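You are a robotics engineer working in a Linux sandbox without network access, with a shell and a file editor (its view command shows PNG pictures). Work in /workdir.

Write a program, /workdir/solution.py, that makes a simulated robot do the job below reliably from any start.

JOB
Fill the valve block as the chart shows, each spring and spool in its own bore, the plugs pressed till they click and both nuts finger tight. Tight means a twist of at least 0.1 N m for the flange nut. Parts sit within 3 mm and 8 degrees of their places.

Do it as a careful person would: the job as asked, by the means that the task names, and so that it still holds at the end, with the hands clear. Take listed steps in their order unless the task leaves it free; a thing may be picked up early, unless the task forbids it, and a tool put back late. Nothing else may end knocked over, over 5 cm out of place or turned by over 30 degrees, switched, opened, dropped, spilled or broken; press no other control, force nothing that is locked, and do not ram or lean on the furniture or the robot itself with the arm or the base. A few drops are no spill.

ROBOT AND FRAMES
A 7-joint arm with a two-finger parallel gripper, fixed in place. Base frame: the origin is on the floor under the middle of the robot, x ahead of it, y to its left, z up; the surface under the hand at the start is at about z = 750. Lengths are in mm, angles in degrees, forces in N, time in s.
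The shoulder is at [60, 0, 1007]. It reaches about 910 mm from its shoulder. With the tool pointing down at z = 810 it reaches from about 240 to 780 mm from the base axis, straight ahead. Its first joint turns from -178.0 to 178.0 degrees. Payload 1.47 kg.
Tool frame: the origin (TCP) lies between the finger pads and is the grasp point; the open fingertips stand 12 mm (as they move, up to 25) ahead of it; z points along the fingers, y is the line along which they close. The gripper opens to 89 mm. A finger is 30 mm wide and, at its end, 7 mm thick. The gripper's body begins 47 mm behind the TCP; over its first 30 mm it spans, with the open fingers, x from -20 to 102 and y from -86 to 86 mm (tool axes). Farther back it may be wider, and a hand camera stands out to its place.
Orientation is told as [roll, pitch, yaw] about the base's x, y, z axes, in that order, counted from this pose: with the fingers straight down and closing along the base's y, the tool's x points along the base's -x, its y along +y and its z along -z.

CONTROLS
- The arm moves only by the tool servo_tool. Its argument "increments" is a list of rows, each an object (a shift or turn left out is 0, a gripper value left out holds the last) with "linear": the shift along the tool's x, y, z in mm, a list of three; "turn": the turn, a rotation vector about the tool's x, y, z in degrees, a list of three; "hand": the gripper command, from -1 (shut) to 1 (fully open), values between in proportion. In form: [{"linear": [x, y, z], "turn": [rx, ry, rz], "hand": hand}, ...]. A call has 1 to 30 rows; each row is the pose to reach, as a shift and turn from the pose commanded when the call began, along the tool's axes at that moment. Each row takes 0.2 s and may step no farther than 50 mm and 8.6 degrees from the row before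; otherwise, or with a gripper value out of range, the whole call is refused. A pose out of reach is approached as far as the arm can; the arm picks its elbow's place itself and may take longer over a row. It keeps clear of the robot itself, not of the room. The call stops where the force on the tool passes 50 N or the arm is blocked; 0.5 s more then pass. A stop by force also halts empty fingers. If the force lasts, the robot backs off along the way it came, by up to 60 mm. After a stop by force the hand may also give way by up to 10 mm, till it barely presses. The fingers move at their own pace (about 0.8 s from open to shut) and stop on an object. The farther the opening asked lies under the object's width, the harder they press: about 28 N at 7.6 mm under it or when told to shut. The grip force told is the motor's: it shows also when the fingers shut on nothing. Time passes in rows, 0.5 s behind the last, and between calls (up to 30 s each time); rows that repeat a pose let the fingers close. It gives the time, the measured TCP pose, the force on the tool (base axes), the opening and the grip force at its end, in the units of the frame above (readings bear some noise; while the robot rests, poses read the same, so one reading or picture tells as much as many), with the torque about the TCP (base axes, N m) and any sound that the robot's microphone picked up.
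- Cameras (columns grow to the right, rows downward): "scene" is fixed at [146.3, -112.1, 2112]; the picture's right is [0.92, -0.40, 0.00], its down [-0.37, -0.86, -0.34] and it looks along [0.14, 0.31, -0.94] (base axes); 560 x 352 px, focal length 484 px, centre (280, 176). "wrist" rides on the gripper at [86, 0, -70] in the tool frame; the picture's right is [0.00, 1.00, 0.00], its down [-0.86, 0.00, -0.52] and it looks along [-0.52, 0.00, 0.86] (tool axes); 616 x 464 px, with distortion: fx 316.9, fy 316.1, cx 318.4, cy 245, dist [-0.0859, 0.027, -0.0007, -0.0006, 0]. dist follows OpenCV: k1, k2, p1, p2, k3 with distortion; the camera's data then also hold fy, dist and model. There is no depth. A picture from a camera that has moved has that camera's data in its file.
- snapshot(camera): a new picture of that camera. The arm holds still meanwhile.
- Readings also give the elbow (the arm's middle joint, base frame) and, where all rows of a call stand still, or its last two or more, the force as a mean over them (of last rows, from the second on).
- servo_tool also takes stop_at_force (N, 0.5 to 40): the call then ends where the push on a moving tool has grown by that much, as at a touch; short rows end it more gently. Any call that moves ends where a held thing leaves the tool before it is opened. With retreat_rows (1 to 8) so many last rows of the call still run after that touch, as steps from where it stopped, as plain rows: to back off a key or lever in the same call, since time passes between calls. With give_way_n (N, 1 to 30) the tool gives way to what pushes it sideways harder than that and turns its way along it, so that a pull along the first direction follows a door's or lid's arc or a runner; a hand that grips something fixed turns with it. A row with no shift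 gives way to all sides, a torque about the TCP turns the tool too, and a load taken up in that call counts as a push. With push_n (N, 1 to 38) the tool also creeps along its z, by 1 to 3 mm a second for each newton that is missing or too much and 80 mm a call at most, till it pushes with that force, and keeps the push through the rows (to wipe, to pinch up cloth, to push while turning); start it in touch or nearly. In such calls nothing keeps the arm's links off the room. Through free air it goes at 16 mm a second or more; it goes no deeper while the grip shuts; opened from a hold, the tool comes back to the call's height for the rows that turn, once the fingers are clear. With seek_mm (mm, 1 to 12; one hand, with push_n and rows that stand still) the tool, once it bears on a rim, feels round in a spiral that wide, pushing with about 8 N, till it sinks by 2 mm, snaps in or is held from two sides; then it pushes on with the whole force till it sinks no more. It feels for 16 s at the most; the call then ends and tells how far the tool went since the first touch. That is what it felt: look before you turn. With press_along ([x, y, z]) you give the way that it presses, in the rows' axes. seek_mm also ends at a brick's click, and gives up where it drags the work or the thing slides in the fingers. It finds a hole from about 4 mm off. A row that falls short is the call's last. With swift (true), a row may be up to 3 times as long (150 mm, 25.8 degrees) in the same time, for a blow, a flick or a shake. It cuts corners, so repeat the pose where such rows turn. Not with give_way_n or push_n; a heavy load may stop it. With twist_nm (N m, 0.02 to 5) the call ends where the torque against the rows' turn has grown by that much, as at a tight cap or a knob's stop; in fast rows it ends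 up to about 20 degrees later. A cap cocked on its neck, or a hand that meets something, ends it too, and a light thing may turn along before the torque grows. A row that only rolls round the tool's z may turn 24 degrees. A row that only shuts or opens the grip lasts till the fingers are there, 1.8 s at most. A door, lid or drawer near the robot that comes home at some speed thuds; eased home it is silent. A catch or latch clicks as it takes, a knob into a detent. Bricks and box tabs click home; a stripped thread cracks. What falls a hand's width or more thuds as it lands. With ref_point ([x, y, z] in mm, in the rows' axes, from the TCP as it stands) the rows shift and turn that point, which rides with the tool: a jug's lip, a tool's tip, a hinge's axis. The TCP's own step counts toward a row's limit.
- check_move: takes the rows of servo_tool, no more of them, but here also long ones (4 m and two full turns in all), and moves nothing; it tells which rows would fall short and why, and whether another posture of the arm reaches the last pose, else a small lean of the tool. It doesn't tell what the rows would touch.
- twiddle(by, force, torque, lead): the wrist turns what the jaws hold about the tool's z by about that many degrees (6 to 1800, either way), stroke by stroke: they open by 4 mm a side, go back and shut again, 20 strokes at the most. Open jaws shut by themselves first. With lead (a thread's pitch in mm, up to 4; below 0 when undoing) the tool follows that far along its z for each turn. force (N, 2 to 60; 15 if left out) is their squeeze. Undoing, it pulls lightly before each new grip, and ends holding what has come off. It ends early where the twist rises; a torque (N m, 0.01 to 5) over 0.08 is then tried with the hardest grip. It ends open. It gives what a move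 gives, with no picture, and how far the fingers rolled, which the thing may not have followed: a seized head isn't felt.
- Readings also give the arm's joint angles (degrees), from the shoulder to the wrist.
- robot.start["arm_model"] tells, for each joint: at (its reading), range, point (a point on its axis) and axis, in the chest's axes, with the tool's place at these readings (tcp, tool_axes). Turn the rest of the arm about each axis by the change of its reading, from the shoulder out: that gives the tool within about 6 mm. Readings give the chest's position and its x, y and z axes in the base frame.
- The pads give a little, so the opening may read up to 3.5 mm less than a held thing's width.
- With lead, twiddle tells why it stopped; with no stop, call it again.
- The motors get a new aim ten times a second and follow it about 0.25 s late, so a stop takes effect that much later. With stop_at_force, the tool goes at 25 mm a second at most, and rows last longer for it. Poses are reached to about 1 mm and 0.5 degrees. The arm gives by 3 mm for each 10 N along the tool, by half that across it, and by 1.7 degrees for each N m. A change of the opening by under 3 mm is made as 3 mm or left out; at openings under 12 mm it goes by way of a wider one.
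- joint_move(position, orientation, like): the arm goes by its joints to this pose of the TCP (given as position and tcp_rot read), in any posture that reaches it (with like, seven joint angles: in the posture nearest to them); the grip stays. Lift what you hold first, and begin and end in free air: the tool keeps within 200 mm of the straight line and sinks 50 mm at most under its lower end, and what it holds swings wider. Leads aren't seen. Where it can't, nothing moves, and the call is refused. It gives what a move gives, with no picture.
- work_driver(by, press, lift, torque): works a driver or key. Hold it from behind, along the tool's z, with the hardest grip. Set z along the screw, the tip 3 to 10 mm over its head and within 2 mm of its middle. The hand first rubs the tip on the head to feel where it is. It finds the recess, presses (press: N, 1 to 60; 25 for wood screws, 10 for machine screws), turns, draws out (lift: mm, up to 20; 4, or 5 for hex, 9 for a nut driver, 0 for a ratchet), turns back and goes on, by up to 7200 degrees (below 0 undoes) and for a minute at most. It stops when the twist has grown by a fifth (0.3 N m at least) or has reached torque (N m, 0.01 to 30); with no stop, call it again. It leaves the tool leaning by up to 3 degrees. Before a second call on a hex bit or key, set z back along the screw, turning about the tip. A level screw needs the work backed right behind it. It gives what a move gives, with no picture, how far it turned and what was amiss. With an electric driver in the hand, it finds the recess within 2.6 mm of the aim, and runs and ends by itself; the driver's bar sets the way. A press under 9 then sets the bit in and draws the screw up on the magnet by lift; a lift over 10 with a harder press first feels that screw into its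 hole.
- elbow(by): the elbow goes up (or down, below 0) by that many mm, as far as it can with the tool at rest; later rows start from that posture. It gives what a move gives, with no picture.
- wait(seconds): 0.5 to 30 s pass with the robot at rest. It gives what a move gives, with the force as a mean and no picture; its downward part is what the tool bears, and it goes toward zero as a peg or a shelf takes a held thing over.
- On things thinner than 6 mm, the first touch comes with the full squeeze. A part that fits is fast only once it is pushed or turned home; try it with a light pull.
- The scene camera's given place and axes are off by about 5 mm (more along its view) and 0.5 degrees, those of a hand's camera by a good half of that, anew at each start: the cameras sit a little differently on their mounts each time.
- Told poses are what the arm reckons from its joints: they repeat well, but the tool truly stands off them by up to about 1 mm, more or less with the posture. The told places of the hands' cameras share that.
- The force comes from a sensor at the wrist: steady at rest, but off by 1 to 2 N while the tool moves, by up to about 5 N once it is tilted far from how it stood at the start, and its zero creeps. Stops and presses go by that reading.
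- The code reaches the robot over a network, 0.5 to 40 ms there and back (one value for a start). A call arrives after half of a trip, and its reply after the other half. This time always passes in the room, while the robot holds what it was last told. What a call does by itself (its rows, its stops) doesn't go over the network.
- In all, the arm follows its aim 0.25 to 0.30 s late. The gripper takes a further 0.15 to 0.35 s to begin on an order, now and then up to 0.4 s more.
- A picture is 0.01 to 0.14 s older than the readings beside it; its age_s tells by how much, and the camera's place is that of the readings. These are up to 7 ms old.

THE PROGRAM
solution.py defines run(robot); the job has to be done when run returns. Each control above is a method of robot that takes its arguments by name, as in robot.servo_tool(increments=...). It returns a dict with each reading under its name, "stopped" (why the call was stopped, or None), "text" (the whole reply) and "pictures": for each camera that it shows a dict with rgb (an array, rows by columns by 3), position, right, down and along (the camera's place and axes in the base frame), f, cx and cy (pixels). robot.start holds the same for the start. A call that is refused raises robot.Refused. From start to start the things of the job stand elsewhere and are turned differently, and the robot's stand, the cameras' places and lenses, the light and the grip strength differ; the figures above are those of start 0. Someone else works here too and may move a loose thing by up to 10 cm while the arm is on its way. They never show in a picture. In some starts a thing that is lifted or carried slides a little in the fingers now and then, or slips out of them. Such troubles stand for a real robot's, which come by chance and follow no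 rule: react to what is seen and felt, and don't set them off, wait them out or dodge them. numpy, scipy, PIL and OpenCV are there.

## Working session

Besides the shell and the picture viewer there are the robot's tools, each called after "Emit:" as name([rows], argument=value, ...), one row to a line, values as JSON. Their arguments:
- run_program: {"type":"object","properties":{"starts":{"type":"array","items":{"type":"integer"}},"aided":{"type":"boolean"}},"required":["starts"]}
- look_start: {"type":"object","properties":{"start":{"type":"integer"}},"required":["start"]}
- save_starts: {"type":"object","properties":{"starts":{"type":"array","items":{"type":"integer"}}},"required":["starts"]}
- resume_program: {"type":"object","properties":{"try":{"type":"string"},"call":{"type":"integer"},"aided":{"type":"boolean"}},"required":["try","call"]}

Start 0 reads:
time: 0.0
position: [242.1, 274.7, 1085.1]
tcp_rot: [-0.2, 0.0, 0.0]
wrist_force: [0.0, 0.0, 0.0]
wrist_torque: [0.0, 0.0, 0.0]
finger_gap: 88.8
grasp_force: 0.1
joint angles: [56.2, -28.7, 0.3, 124.4, 0.0, 84.4, -123.6]
elbow: [7.0, -78.1, 1289.0]
chest position: [0.0, -0.1, 1007.1]
chest axes: [[1.0, 0.0, 0.0], [0.0, 1.0, 0.0], [0.0, 0.0, 1.0]]
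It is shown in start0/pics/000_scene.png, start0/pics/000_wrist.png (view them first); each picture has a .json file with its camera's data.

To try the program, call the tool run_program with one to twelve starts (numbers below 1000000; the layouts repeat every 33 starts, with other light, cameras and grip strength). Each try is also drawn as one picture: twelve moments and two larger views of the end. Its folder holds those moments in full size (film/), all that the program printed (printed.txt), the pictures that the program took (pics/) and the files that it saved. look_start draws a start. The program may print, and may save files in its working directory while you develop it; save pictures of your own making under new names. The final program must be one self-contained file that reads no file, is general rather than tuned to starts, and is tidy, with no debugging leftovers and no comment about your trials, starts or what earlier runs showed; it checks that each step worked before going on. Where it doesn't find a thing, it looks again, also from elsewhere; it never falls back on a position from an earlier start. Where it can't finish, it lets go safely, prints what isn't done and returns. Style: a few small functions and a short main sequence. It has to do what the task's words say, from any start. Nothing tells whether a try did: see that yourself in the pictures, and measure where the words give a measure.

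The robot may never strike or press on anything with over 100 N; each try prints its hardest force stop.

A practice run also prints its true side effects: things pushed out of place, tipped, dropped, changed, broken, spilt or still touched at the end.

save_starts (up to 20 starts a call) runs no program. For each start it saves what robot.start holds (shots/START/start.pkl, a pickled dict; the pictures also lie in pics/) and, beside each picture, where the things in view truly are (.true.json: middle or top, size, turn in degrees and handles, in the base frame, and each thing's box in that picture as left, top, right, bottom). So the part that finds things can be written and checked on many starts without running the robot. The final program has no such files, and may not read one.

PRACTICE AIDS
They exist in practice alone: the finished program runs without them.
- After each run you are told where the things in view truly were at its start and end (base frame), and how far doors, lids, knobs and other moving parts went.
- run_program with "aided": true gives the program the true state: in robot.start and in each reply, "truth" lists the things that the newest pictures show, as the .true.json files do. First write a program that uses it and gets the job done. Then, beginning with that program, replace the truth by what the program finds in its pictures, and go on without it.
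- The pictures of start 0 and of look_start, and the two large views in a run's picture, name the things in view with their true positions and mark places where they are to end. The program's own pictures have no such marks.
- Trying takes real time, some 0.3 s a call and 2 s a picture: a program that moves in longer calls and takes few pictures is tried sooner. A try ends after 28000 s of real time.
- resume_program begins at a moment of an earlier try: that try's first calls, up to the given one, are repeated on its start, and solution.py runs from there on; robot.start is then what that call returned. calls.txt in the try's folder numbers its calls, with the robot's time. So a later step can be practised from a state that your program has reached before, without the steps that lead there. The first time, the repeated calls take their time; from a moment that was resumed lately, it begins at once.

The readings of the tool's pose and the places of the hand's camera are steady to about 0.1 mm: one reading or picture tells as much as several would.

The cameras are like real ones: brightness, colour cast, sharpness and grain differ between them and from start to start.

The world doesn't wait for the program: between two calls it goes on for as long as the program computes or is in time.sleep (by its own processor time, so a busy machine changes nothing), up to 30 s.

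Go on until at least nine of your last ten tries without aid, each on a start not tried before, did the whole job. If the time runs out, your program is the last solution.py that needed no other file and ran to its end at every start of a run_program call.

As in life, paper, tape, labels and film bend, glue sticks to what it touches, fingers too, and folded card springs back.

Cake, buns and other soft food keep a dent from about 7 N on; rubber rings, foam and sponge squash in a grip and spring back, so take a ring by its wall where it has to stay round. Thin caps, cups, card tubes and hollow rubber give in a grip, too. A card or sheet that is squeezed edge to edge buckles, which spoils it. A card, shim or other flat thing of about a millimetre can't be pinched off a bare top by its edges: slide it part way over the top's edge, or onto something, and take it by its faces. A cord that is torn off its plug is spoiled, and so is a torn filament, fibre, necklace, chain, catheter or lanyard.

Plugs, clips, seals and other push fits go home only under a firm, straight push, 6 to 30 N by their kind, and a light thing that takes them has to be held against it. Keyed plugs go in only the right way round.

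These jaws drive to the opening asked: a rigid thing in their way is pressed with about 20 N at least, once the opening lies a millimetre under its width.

```bash
cd /workdir; ls -laR . | head -50; cat start0/pics/*.json; nproc; python3 -c "import cv2, scipy, numpy; print(cv2.__version__, scipy.__version__, numpy.__version__)"
```

```text
.:
total 16
drwxr-xr-x  4 agent agent 4096 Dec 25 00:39 .
drwxr-xr-x 22 root  root  4096 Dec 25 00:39 ..
drwxr-xr-x  2 agent agent 4096 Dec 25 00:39 pics
drwxr-xr-x  3 agent agent 4096 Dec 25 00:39 start0

./pics:
total 8
drwxr-xr-x 2 agent agent 4096 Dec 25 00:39 .
drwxr-xr-x 4 agent agent 4096 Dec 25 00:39 ..

./start0:
total 12
drwxr-xr-x 3 agent agent 4096 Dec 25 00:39 .
drwxr-xr-x 4 agent agent 4096 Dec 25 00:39 ..
drwxr-xr-x 2 agent agent 4096 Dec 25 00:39 pics

./start0/pics:
total 756
drwxr-xr-x 2 agent agent   4096 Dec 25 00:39 .
drwxr-xr-x 3 agent agent   4096 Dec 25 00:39 ..
-rw-r--r-- 1 agent agent    194 Jan  1  1970 000_scene.json
-rw-r--r-- 1 agent agent 290625 Jan  1  1970 000_scene.png
-rw-r--r-- 1 agent agent    272 Jan  1  1970 000_wrist.json
-rw-r--r-- 1 agent agent 466242 Jan  1  1970 000_wrist.png
{"position": [146.3, -112.1, 2112.0], "right": [0.9174, -0.398, 0.0], "down": [-0.374, -0.8622, -0.3417], "along": [0.136, 0.3135, -0.9398], "f": 483.6, "cx": 280.0, "cy": 176.0, "age_s": 0.038}{"position": [155.6, 274.8, 1153.7], "right": [-0.0008, 1.0, -0.0039], "down": [0.8548, 0.0027, 0.519], "along": [0.519, -0.0028, -0.8548], "f": 316.9, "cx": 318.4, "cy": 245.0, "fy": 316.1, "dist": [-0.0859, 0.027, -0.0007, -0.0006, 0], "model": "radial", "age_s": 0.026}2
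4.12.0 1.16.1 2.3.5
```

View /workdir/start0/pics/000_scene.png

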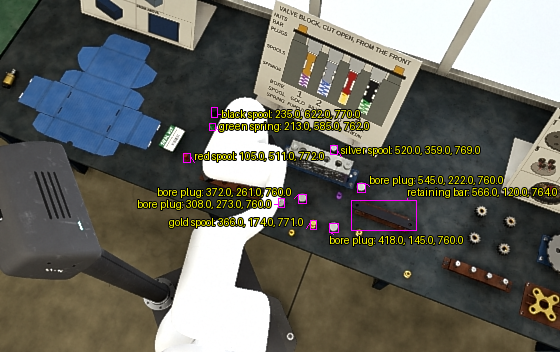

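View /workdir/start0/pics/000_wrist.png

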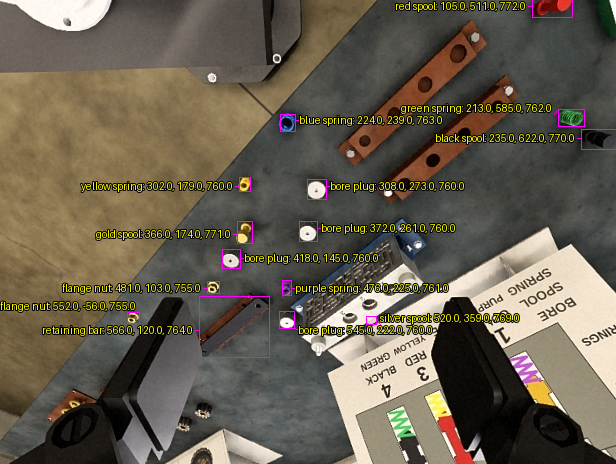

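Emit:
save_starts(starts=[0,1,2,3,4,5,6,7,8,9,10,11,12,13,14,15,16,17,18,19])

```text
shots/0: start.pkl, pics/000_scene.true.json, pics/000_wrist.true.json
shots/1: start.pkl, pics/000_scene.true.json, pics/000_wrist.true.json
shots/2: start.pkl, pics/000_scene.true.json, pics/000_wrist.true.json
shots/3: start.pkl, pics/000_scene.true.json, pics/000_wrist.true.json
shots/4: start.pkl, pics/000_scene.true.json, pics/000_wrist.true.json
shots/5: start.pkl, pics/000_scene.true.json, pics/000_wrist.true.json
shots/6: start.pkl, pics/000_scene.true.json, pics/000_wrist.true.json
shots/7: start.pkl, pics/000_scene.true.json, pics/000_wrist.true.json
shots/8: start.pkl, pics/000_scene.true.json, pics/000_wrist.true.json
shots/9: start.pkl, pics/000_scene.true.json, pics/000_wrist.true.json
shots/10: start.pkl, pics/000_scene.true.json, pics/000_wrist.true.json
shots/11: start.pkl, pics/000_scene.true.json, pics/000_wrist.true.json
shots/12: start.pkl, pics/000_scene.true.json, pics/000_wrist.true.json
shots/13: start.pkl, pics/000_scene.true.json, pics/000_wrist.true.json
shots/14: start.pkl, pics/000_scene.true.json, pics/000_wrist.true.json
shots/15: start.pkl, pics/000_scene.true.json, pics/000_wrist.true.json
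shots/16: start.pkl, pics/000_scene.true.json, pics/000_wrist.true.json
shots/17: start.pkl, pics/000_scene.true.json, pics/000_wrist.true.json
shots/18: start.pkl, pics/000_scene.true.json, pics/000_wrist.true.json
shots/19: start.pkl, pics/000_scene.true.json, pics/000_wrist.true.json
```

Emit:
look_start(start=1)

```text
time: 0.0
position: [391.4, -95.0, 1072.1]
tcp_rot: [0.0, 0.0, 0.0]
wrist_force: [0.0, 0.0, 0.0]
wrist_torque: [0.0, 0.0, 0.0]
finger_gap: 88.8
grasp_force: 0.0
joint angles: [-99.6, -57.3, 49.2, 120.8, 40.5, 101.2, 121.9]
elbow: [136.9, 218.0, 1194.0]
chest position: [0.1, -0.0, 1006.9]
chest axes: [[1.0, 0.0, 0.0], [0.0, 1.0, 0.0], [0.0, 0.0, 1.0]]
pictures: runs/002_start1/pics/000_scene.png, runs/002_start1/pics/000_wrist.png
```

```bash
cd /workdir; ls -R shots/0 runs; cat shots/0/pics/*.true.json; python3 -c "
import pickle
s=pickle.load(open('shots/0/start.pkl','rb'))
for k,v in s.items():
    if k=='pictures':
        for c,p in v.items(): print(c,{a:(b if a!='rgb' else b.shape) for a,b in p.items()})
    else: print(k,v)
"
```

```text
runs:
002_start1

runs/002_start1:
pics

runs/002_start1/pics:
000_scene.json
000_scene.png
000_wrist.json
000_wrist.png

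shots/0:
pics
start.pkl

shots/0/pics:
000_scene.json
000_scene.png
000_scene.true.json
000_wrist.json
000_wrist.png
000_wrist.true.json
{"time_s": 0.0, "things": [{"name": "purple spring", "centre": [476.0, 225.0, 761.0], "size": [14.0, 14.0, 22.0], "yaw": -93.0, "tilt": 0, "foot_top_z": [750.0, 772.0]}, {"name": "gold spool", "centre": [366.0, 174.0, 771.0], "size": [14.0, 14.0, 43.0], "yaw": 30.0, "tilt": 0, "foot_top_z": [750.0, 793.0], "box": [310, 220, 316, 229]}, {"name": "blue spring", "centre": [224.0, 239.0, 763.0], "size": [17.0, 17.0, 26.0], "yaw": -150.0, "tilt": 0, "foot_top_z": [750.0, 776.0]}, {"name": "silver spool", "centre": [520.0, 359.0, 769.0], "size": [18.0, 18.0, 39.0], "yaw": -3.0, "tilt": 0, "foot_top_z": [750.0, 789.0], "box": [330, 145, 337, 154]}, {"name": "yellow spring", "centre": [302.0, 179.0, 760.0], "size": [12.0, 12.0, 20.0], "yaw": -73.0, "tilt": 0, "foot_top_z": [750.0, 770.0]}, {"name": "red spool", "centre": [105.0, 511.0, 772.0], "size": [13.0, 13.0, 45.0], "yaw": -154.0, "tilt": 0, "foot_top_z": [750.0, 795.0], "box": [183, 153, 190, 162]}, {"name": "green spring", "centre": [213.0, 585.0, 762.0], "size": [15.0, 15.0, 24.0], "yaw": 117.0, "tilt": 0, "foot_top_z": [750.0, 774.0], "box": [209, 123, 215, 130]}, {"name": "black spool", "centre": [235.0, 622.0, 770.0], "size": [16.0, 16.0, 41.0], "yaw": -132.0, "tilt": 0, "foot_top_z": [750.0, 791.0], "box": [211, 107, 217, 117]}, {"name": "retaining bar", "centre": [566.0, 120.0, 764.0], "size": [188.0, 26.0, 5.0], "yaw": -45.0, "tilt": 0, "foot_top_z": [762.0, 767.0], "box": [351, 200, 416, 230]}, {"name": "bore plug", "centre": [418.0, 145.0, 760.0], "size": [24.0, 24.0, 20.0], "yaw": 114.0, "tilt": 0, "foot_top_z": [750.0, 770.0], "box": [329, 223, 338, 232]}, {"name": "bore plug",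 "centre": [372.0, 261.0, 760.0], "size": [24.0, 24.0, 20.0], "yaw": -113.0, "tilt": 0, "foot_top_z": [750.0, 770.0], "box": [298, 194, 306, 203]}, {"name": "bore plug", "centre": [545.0, 222.0, 760.0], "size": [24.0, 24.0, 20.0], "yaw": 75.0, "tilt": 0, "foot_top_z": [750.0, 770.0], "box": [357, 183, 365, 192]}, {"name": "bore plug", "centre": [308.0, 273.0, 760.0], "size": [24.0, 24.0, 20.0], "yaw": -157.0, "tilt": 0, "foot_top_z": [750.0, 770.0], "box": [278, 198, 284, 207]}, {"name": "flange nut", "centre": [481.0, 103.0, 755.0], "size": [17.0, 17.0, 11.0], "yaw": 161.0, "tilt": 0, "foot_top_z": [750.0, 761.0]}, {"name": "flange nut", "centre": [552.0, -56.0, 755.0], "size": [17.0, 17.0, 11.0], "yaw": -79.0, "tilt": 0, "foot_top_z": [750.0, 761.0]}]}{"time_s": 0.0, "things": [{"name": "purple spring", "centre": [476.0, 225.0, 761.0], "size": [14.0, 14.0, 22.0], "yaw": -93.0, "tilt": 0, "foot_top_z": [750.0, 772.0], "box": [282, 280, 291, 295]}, {"name": "gold spool", "centre": [366.0, 174.0, 771.0], "size": [14.0, 14.0, 43.0], "yaw": 30.0, "tilt": 0, "foot_top_z": [750.0, 793.0], "box": [237, 221, 252, 243]}, {"name": "blue spring", "centre": [224.0, 239.0, 763.0], "size": [17.0, 17.0, 26.0], "yaw": -150.0, "tilt": 0, "foot_top_z": [750.0, 776.0], "box": [280, 114, 295, 131]}, {"name": "silver spool", "centre": [520.0, 359.0, 769.0], "size": [18.0, 18.0, 39.0], "yaw": -3.0, "tilt": 0, "foot_top_z": [750.0, 789.0], "box": [366, 316, 376, 324]}, {"name": "yellow spring", "centre": [302.0, 179.0, 760.0], "size": [12.0, 12.0, 20.0], "yaw": -73.0, "tilt": 0, "foot_top_z": [750.0, 770.0], "box": [239, 177, 250, 191]}, {"name": "red spool", "centre": [105.0, 511.0, 772.0], "size": [13.0, 13.0, 45.0], "yaw": -154.0, "tilt": 0, "foot_top_z": [750.0, 795.0], "box": [532, -1, 572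, 17]}, {"name": "green spring", "centre": [213.0, 585.0, 762.0], "size": [15.0, 15.0, 24.0], "yaw": 117.0, "tilt": 0, "foot_top_z": [750.0, 774.0], "box": [558, 109, 584, 126]}, {"name": "black spool", "centre": [235.0, 622.0, 770.0], "size": [16.0, 16.0, 41.0], "yaw": -132.0, "tilt": 0, "foot_top_z": [750.0, 791.0], "box": [581, 129, 617, 149]}, {"name": "retaining bar", "centre": [566.0, 120.0, 764.0], "size": [188.0, 26.0, 5.0], "yaw": -45.0, "tilt": 0, "foot_top_z": [762.0, 767.0], "box": [199, 296, 269, 357]}, {"name": "bore plug", "centre": [418.0, 145.0, 760.0], "size": [24.0, 24.0, 20.0], "yaw": 114.0, "tilt": 0, "foot_top_z": [750.0, 770.0], "box": [222, 249, 240, 268]}, {"name": "bore plug", "centre": [372.0, 261.0, 760.0], "size": [24.0, 24.0, 20.0], "yaw": -113.0, "tilt": 0, "foot_top_z": [750.0, 770.0], "box": [299, 221, 317, 241]}, {"name": "bore plug", "centre": [545.0, 222.0, 760.0], "size": [24.0, 24.0, 20.0], "yaw": 75.0, "tilt": 0, "foot_top_z": [750.0, 770.0], "box": [279, 311, 294, 328]}, {"name": "bore plug", "centre": [308.0, 273.0, 760.0], "size": [24.0, 24.0, 20.0], "yaw": -157.0, "tilt": 0, "foot_top_z": [750.0, 770.0], "box": [307, 179, 326, 199]}, {"name": "flange nut", "centre": [481.0, 103.0, 755.0], "size": [17.0, 17.0, 11.0], "yaw": 161.0, "tilt": 0, "foot_top_z": [750.0, 761.0], "box": [207, 281, 219, 293]}, {"name": "flange nut", "centre": [552.0, -56.0, 755.0], "size": [17.0, 17.0, 11.0], "yaw": -79.0, "tilt": 0, "foot_top_z": [750.0, 761.0], "box": [127, 312, 139, 323]}]}stopped None
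text time: 0.0
position: [242.1, 274.7, 1085.1]
tcp_rot: [-0.2, 0.0, 0.0]
wrist_force: [0.0, 0.0, 0.0]
wrist_torque: [0.0, 0.0, 0.0]
finger_gap: 88.8
grasp_force: 0.1
joint angles: [56.2, -28.7, 0.3, 124.4, 0.0, 84.4, -123.6]
elbow: [7.0, -78.1, 1289.0]
chest position: [0.0, -0.1, 1007.1]
chest axes: [[1.0, 0.0, 0.0], [0.0, 1.0, 0.0], [0.0, 0.0, 1.0]]
time 0.0
position [242.1, 274.7, 1085.1]
tcp_rot [-0.2, 0.0, 0.0]
wrist_force [0.0, 0.0, 0.0]
wrist_torque [0.0, 0.0, 0.0]
finger_gap 88.8
grasp_force 0.1
joint angles [56.2, -28.7, 0.3, 124.4, 0.0, 84.4, -123.6]
elbow [7.0, -78.1, 1289.0]
chest position [0.0, -0.1, 1007.1]
chest axes [[1.0, 0.0, 0.0], [0.0, 1.0, 0.0], [0.0, 0.0, 1.0]]
scene {'position': array([ 146.3, -112.1, 2112. ]), 'right': array([ 0.9174, -0.398 ,  0.    ]), 'down': array([-0.374 , -0.8622, -0.3417]), 'along': array([ 0.136 ,  0.3135, -0.9398]), 'f': 483.6, 'cx': 280.0, 'cy': 176.0, 'age_s': 0.038, 'rgb': (352, 560, 3)}
wrist {'position': array([ 155.6,  274.8, 1153.7]), 'right': array([-8.0e-04,  1.0e+00, -3.9e-03]), 'down': array([0.8548, 0.0027, 0.519 ]), 'along': array([ 0.519 , -0.0028, -0.8548]), 'f': 316.9, 'cx': 318.4, 'cy': 245.0, 'fy': 316.1, 'dist': array([-0.0859,  0.027 , -0.0007, -0.0006,  0.    ]), 'model': 'radial', 'age_s': 0.026, 'rgb': (464, 616, 3)}
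arm_model {'at': [56.19, -28.68, 0.27, 124.44, 0.0, 84.36, -123.57], 'range': [[-175.0, 175.0], [-116.0, 118.0], [-175.0, 175.0], [-3.0, 181.0], [-175.0, 175.0], [-95.0, 178.0], [-175.0, 175.0]], 'point': [[60.0, 0.0, 0.0], [60.0, 0.0, 0.0], [-18.3, -116.9, 257.0], [7.2, -78.5, 282.2], [199.8, 212.0, 325.0], [199.8, 212.0, 325.0], [241.9, 275.0, 227.9]], 'axis': [[0.0, 0.0, 1.0], [-0.8309, 0.5564, 0.0], [-0.2671, -0.3988, 0.8773], [-0.8332, 0.553, -0.0022], [0.5504, 0.8289, -0.1002], [-0.8332, 0.553, -0.0023], [0.0008, -0.0029, -1.0]], 'slides': [False, False, False, False, False, False, False], 'tcp': [242.1, 274.6, 78.1], 'tool_axes': [[-1.0, 0.0001, -0.0008], [0.0001, 1.0, -0.0029], [0.0008, -0.0029, -1.0]]}
```

View /workdir/runs/002_start1/pics/000_scene.png

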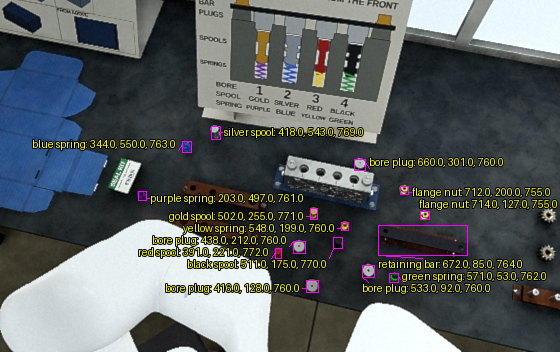

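View /workdir/runs/002_start1/pics/000_wrist.png

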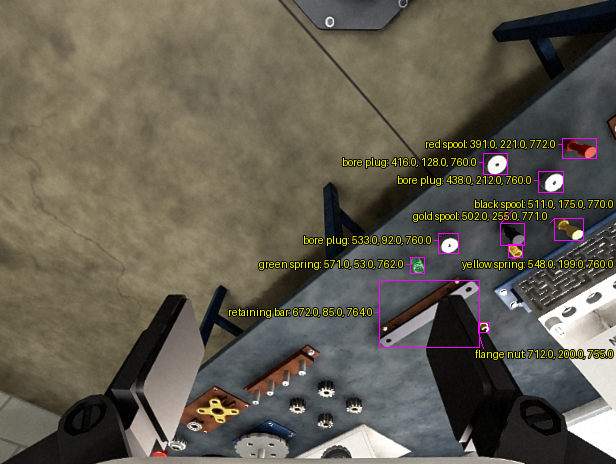

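Emit:
save_starts(starts=[20,21,22,23,24,25,26,27,28,29,30,31,32,33,34,35])

```text
shots/20: start.pkl, pics/000_scene.true.json, pics/000_wrist.true.json
shots/21: start.pkl, pics/000_scene.true.json, pics/000_wrist.true.json
shots/22: start.pkl, pics/000_scene.true.json, pics/000_wrist.true.json
shots/23: start.pkl, pics/000_scene.true.json, pics/000_wrist.true.json
shots/24: start.pkl, pics/000_scene.true.json, pics/000_wrist.true.json
shots/25: start.pkl, pics/000_scene.true.json, pics/000_wrist.true.json
shots/26: start.pkl, pics/000_scene.true.json, pics/000_wrist.true.json
shots/27: start.pkl, pics/000_scene.true.json, pics/000_wrist.true.json
shots/28: start.pkl, pics/000_scene.true.json, pics/000_wrist.true.json
shots/29: start.pkl, pics/000_scene.true.json, pics/000_wrist.true.json
shots/30: start.pkl, pics/000_scene.true.json, pics/000_wrist.true.json
shots/31: start.pkl, pics/000_scene.true.json, pics/000_wrist.true.json
shots/32: start.pkl, pics/000_scene.true.json, pics/000_wrist.true.json
shots/33: start.pkl, pics/000_scene.true.json, pics/000_wrist.true.json
shots/34: start.pkl, pics/000_scene.true.json, pics/000_wrist.true.json
shots/35: start.pkl, pics/000_scene.true.json, pics/000_wrist.true.json
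```

```bash
cd /workdir; mkdir -p viz; cat > mont.py <<'E'
import cv2,sys,numpy as np
def mont(files,cols,scale=1.0,out='viz/m.png',labels=None):
    ims=[cv2.imread(f) if isinstance(f,str) else f for f in files]
    ims=[cv2.resize(i,None,fx=scale,fy=scale,interpolation=cv2.INTER_CUBIC if scale>1 else cv2.INTER_AREA) for i in ims]
    h=max(i.shape[0] for i in ims);w=max(i.shape[1] for i in ims)
    rows=(len(ims)+cols-1)//cols
    M=np.zeros((rows*h,cols*w,3),np.uint8)
    for k,i in enumerate(ims):
        if labels: cv2.putText(i,str(labels[k]),(3,14),0,0.5,(0,255,255),1)
        M[k//cols*h:k//cols*h+i.shape[0],k%cols*w:k%cols*w+i.shape[1]]=i
    cv2.imwrite(out,M)
E
python3 -c "
from mont import *
mont([f'shots/{i}/pics/000_scene.png' for i in range(12)],3,1,'viz/m0.png',list(range(12)))
"
```

```text
(no output)
```

View /workdir/viz/m0.png

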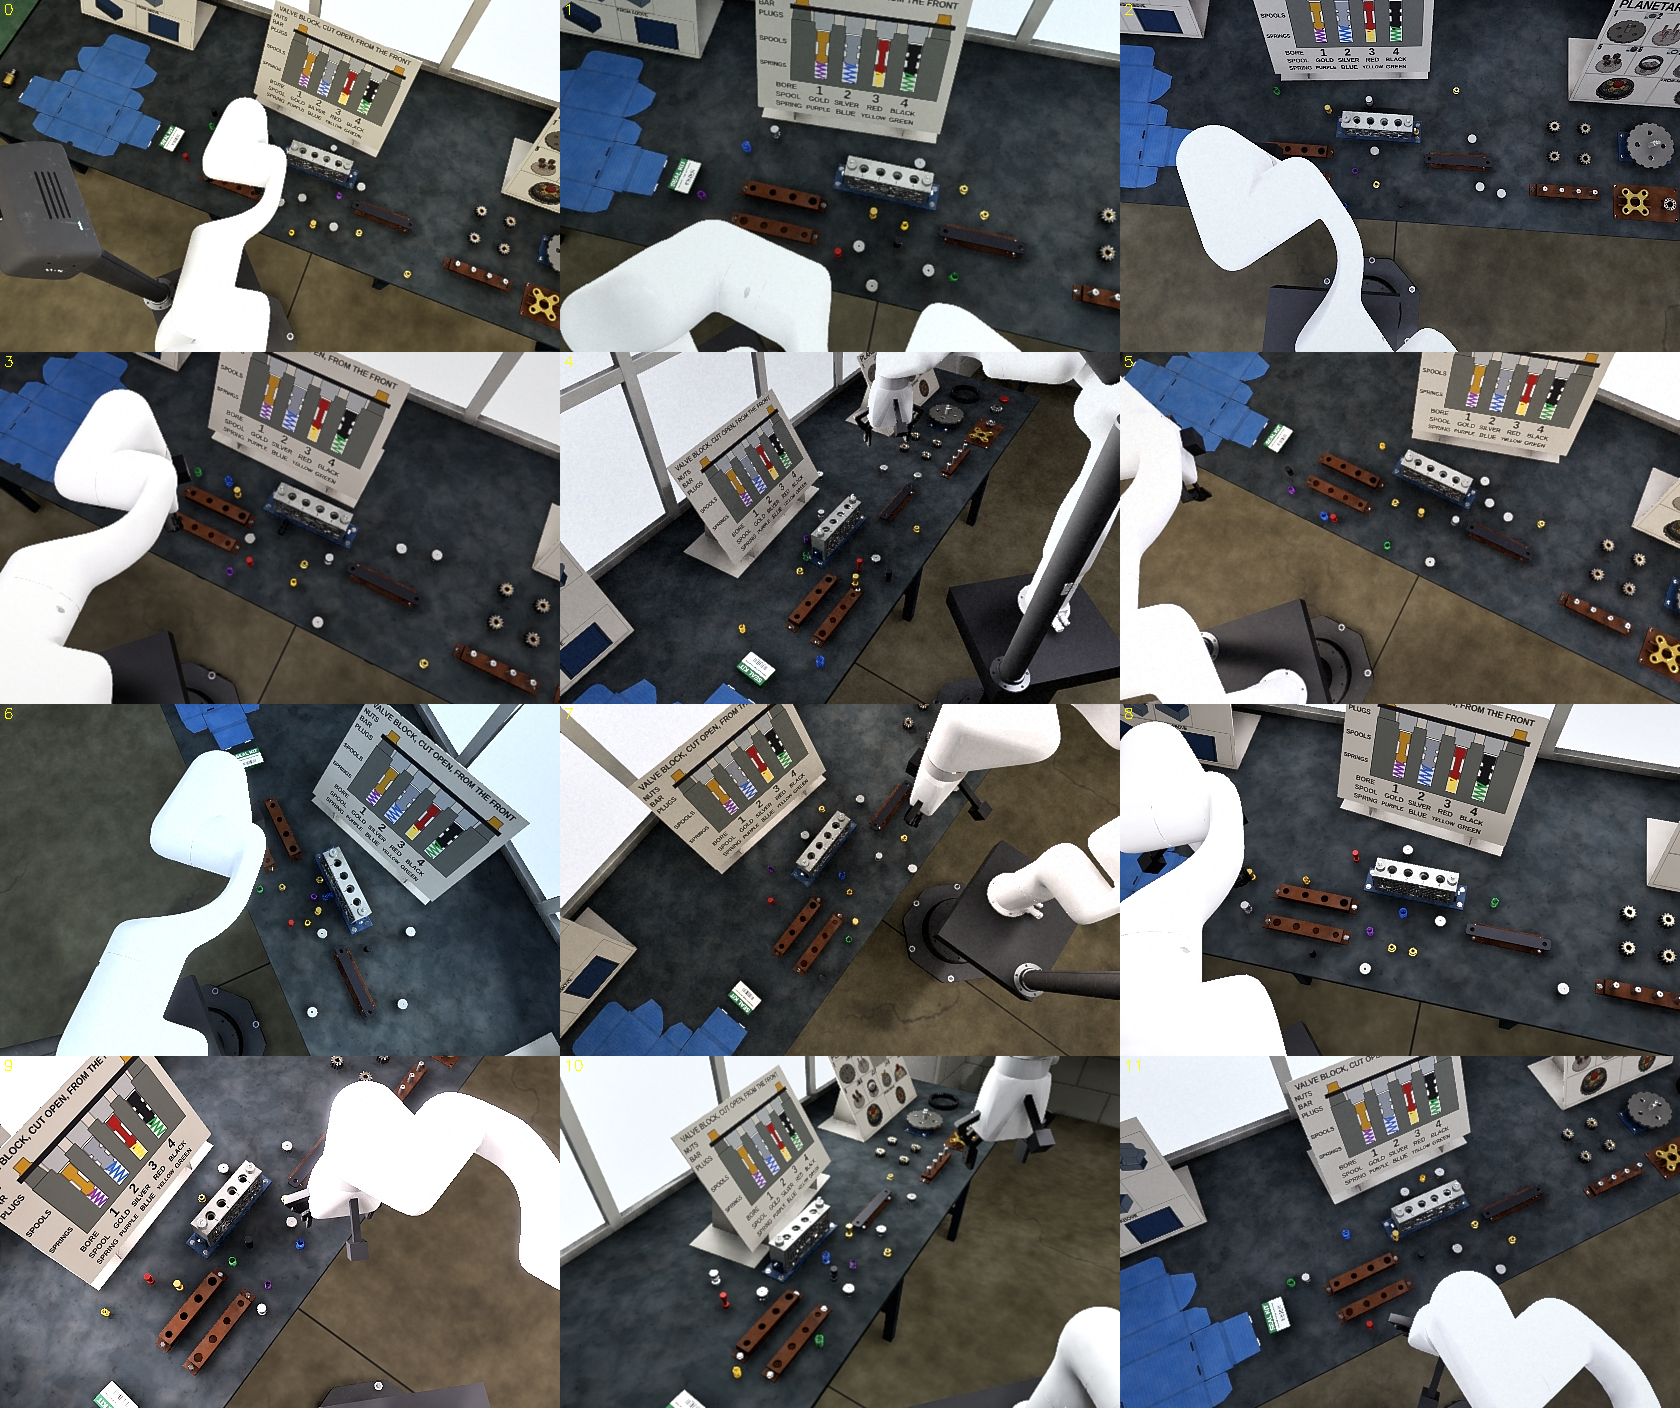

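```bash
cd /workdir; python3 -c "
from mont import *
mont([f'shots/{i}/pics/000_scene.png' for i in range(12,24)],3,1,'viz/m1.png',list(range(12,24)))
mont([f'shots/{i}/pics/000_scene.png' for i in range(24,36)],3,1,'viz/m2.png',list(range(24,36)))
"
python3 - <<'E'
import json,pickle,numpy as np
for i in range(36):
    s=pickle.load(open(f'/workdir/shots/{i}/start.pkl','rb'))
    T={}
    for c in ('scene','wrist'):
        for t in json.load(open(f'/workdir/shots/{i}/pics/000_{c}.true.json'))['things']:
            T[(t['name'],tuple(t['centre']))]=t
    bar=[t for t in T.values() if t['name']=='retaining bar']
    P=np.array([t['centre'] for t in T.values()])
    r=np.hypot(P[:,0],P[:,1])
    print(i,s['position'],s['tcp_rot'],s['chest position'],len(T),bar[0]['centre'] if bar else None,bar[0]['yaw'] if bar else None,'r',r.min().round(),r.max().round(),'tilt',max(t['tilt'] for t in T.values()),min(t['foot_top_z'][0] for t in T.values()), s['pictures']['wrist']['f'],s['pictures']['wrist']['rgb'].shape)
E
```

```text
0 [242.1, 274.7, 1085.1] [-0.2, 0.0, 0.0] [0.0, -0.1, 1007.1] 15 [566.0, 120.0, 764.0] -45.0 r 328.0 665.0 tilt 0 750.0 316.9 (464, 616, 3)
1 [391.4, -95.0, 1072.1] [0.0, 0.0, 0.0] [0.1, -0.0, 1006.9] 15 [672.0, 85.0, 764.0] -45.0 r 435.0 740.0 tilt 0 750.0 316.9 (464, 616, 3)
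2 [381.7, 87.3, 1144.5] [-0.1, 0.0, 0.1] [-0.0, -0.1, 1007.0] 14 [535.0, -265.0, 764.0] -90.0 r 393.0 781.0 tilt 0 750.0 316.9 (464, 616, 3)
3 [271.2, 376.4, 1042.1] [0.0, 0.0, 0.0] [-0.0, -0.2, 1007.2] 16 [672.0, 156.0, 764.0] -45.0 r 451.0 838.0 tilt 90 748.0 316.9 (464, 616, 3)
4 [410.5, 341.2, 1065.9] [0.0, 0.0, 0.0] [0.1, 0.2, 1007.0] 16 [495.0, 262.0, 764.0] -45.0 r 427.0 866.0 tilt 0 750.0 316.9 (464, 616, 3)
5 [108.7, 455.1, 1080.1] [0.0, 0.0, 0.0] [-0.1, -0.1, 1006.8] 16 [707.0, 191.0, 764.0] -45.0 r 494.0 857.0 tilt 0 750.0 316.9 (464, 616, 3)
6 [383.7, 371.4, 1069.6] [0.0, 0.0, 0.1] [-0.0, 0.0, 1007.0] 15 [535.0, 35.0, 764.0] -90.0 r 406.0 744.0 tilt 90 748.0 316.9 (464, 616, 3)
7 [380.8, 91.4, 1090.5] [0.0, 0.0, 0.0] [-0.0, 0.2, 1007.1] 14 [485.0, -15.0, 764.0] -90.0 r 342.0 719.0 tilt 0 750.0 316.9 (464, 616, 3)
8 [216.1, 429.8, 1085.5] [0.0, 0.0, 0.0] [-0.2, 0.0, 1006.9] 16 [636.0, 120.0, 764.0] -45.0 r 404.0 708.0 tilt 0 750.0 316.9 (464, 616, 3)
9 [442.2, 151.1, 1055.7] [0.0, 0.0, 0.0] [0.1, 0.1, 1006.8] 15 [707.0, 120.0, 764.0] -45.0 r 468.0 782.0 tilt 0 750.0 316.9 (464, 616, 3)
10 [391.0, 14.5, 1105.3] [0.2, -0.1, -0.3] [0.0, 0.1, 1006.9] 15 [707.0, 120.0, 764.0] -45.0 r 470.0 847.0 tilt 0 750.0 316.9 (464, 616, 3)
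11 [242.2, 290.3, 1080.1] [0.0, -0.1, 0.0] [0.1, -0.1, 1007.0] 15 [707.0, 191.0, 764.0] -45.0 r 521.0 833.0 tilt 0 750.0 316.9 (464, 616, 3)
12 [274.4, 451.4, 1091.0] [0.0, 0.0, 0.0] [-0.1, 0.0, 1007.1] 16 [485.0, -115.0, 764.0] -90.0 r 427.0 770.0 tilt 90 747.0 316.9 (464, 616, 3)
13 [23.0, 486.8, 1117.2] [0.0, 0.0, 0.0] [0.0, -0.2, 1007.1] 15 [353.0, 332.0, 764.0] -45.0 r 383.0 800.0 tilt 0 750.0 316.9 (464, 616, 3)
14 [449.7, 97.0, 1139.7] [0.0, 0.0, -0.1] [0.1, -0.2, 1007.0] 14 [672.0, 226.0, 764.0] -45.0 r 537.0 803.0 tilt 90 750.0 316.9 (464, 616, 3)
15 [462.9, 14.4, 1072.8] [0.0, 0.0, 0.2] [-0.0, 0.0, 1007.1] 16 [435.0, 35.0, 764.0] -90.0 r 368.0 817.0 tilt 0 750.0 316.9 (464, 616, 3)
16 [234.6, 366.9, 1121.2] [0.0, 0.0, 0.1] [-0.1, 0.1, 1007.0] 15 [601.0, 226.0, 764.0] -45.0 r 452.0 773.0 tilt 90 748.0 316.9 (464, 616, 3)
17 [275.5, 396.8, 1061.1] [0.0, 0.0, 0.0] [0.0, 0.1, 1006.9] 15 [636.0, 191.0, 764.0] -45.0 r 444.0 852.0 tilt 0 750.0 316.9 (464, 616, 3)
18 [453.8, 90.8, 1064.5] [0.0, 0.0, 0.0] [-0.1, 0.1, 1007.2] 14 [742.0, 156.0, 764.0] -45.0 r 498.0 884.0 tilt 90 747.0 316.9 (464, 616, 3)
19 [392.0, -13.3, 1130.3] [0.0, 0.0, -0.1] [-0.0, -0.0, 1007.1] 15 [636.0, 191.0, 764.0] -45.0 r 466.0 769.0 tilt 0 750.0 316.9 (464, 616, 3)
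20 [433.0, -163.3, 1081.9] [0.0, 0.0, 0.0] [-0.1, 0.0, 1006.9] 16 [535.0, -65.0, 764.0] -90.0 r 427.0 736.0 tilt 0 750.0 316.9 (464, 616, 3)
21 [229.7, 374.0, 1138.0] [0.0, 0.0, 0.0] [-0.0, -0.1, 1007.1] 16 [495.0, 191.0, 764.0] -45.0 r 360.0 779.0 tilt 90 748.0 316.9 (464, 616, 3)
22 [253.1, 336.3, 1125.2] [0.0, 0.0, -0.1] [0.1, 0.0, 1007.0] 14 [566.0, 191.0, 764.0] -45.0 r 406.0 756.0 tilt 90 747.0 316.9 (464, 616, 3)
23 [475.3, 243.4, 1102.6] [0.0, 0.0, 0.1] [-0.0, -0.0, 1006.9] 16 [535.0, 135.0, 764.0] -90.0 r 450.0 896.0 tilt 90 747.0 316.9 (464, 616, 3)
24 [225.6, 300.3, 1054.0] [-0.1, 0.0, 0.0] [0.1, 0.1, 1007.0] 15 [636.0, 120.0, 764.0] -45.0 r 424.0 762.0 tilt 0 750.0 316.9 (464, 616, 3)
25 [97.8, 355.9, 1055.7] [0.0, 0.0, 0.0] [0.1, -0.0, 1007.0] 16 [672.0, 85.0, 764.0] -45.0 r 393.0 724.0 tilt 90 747.0 316.9 (464, 616, 3)
26 [390.5, -34.0, 1086.2] [0.0, 0.0, 0.0] [-0.1, 0.0, 1007.0] 14 [601.0, 156.0, 764.0] -45.0 r 435.0 822.0 tilt 0 750.0 316.9 (464, 616, 3)
27 [360.0, 153.2, 1130.8] [0.1, 0.0, 0.1] [-0.0, 0.2, 1006.9] 15 [535.0, -165.0, 764.0] -90.0 r 396.0 744.0 tilt 90 747.0 316.9 (464, 616, 3)
28 [385.0, 73.0, 1087.8] [0.0, 0.0, 0.0] [0.0, -0.1, 1006.9] 14 [535.0, -65.0, 764.0] -90.0 r 432.0 851.0 tilt 0 750.0 316.9 (464, 616, 3)
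29 [364.5, 143.5, 1035.1] [0.0, 0.0, 0.0] [-0.0, -0.2, 1007.1] 16 [485.0, -15.0, 764.0] -90.0 r 385.0 783.0 tilt 0 750.0 316.9 (464, 616, 3)
30 [407.6, -92.2, 1133.9] [0.0, 0.0, 0.0] [-0.2, -0.2, 1007.2] 15 [585.0, -315.0, 764.0] -90.0 r 441.0 746.0 tilt 0 750.0 316.9 (464, 616, 3)
31 [350.5, -69.1, 1123.9] [-0.1, -0.1, 0.2] [-0.1, -0.1, 1007.0] 15 [742.0, 156.0, 764.0] -45.0 r 482.0 830.0 tilt 90 748.0 316.9 (464, 616, 3)
32 [101.1, 345.3, 1124.2] [0.1, -0.1, 0.2] [0.1, 0.0, 1006.9] 15 [707.0, 120.0, 764.0] -45.0 r 498.0 717.0 tilt 0 750.0 316.9 (464, 616, 3)
33 [48.7, 360.9, 1115.5] [0.0, 0.0, 0.0] [0.0, 0.1, 1007.2] 16 [566.0, 120.0, 764.0] -45.0 r 328.0 665.0 tilt 0 750.0 316.9 (464, 616, 3)
34 [177.8, 387.0, 1140.7] [0.1, 0.0, 0.0] [0.0, -0.1, 1006.8] 16 [672.0, 85.0, 764.0] -45.0 r 435.0 740.0 tilt 0 750.0 316.9 (464, 616, 3)
35 [274.6, -275.0, 1111.9] [0.0, 0.0, 0.0] [0.1, 0.1, 1007.0] 15 [535.0, -265.0, 764.0] -90.0 r 393.0 781.0 tilt 0 750.0 316.9 (464, 616, 3)
```

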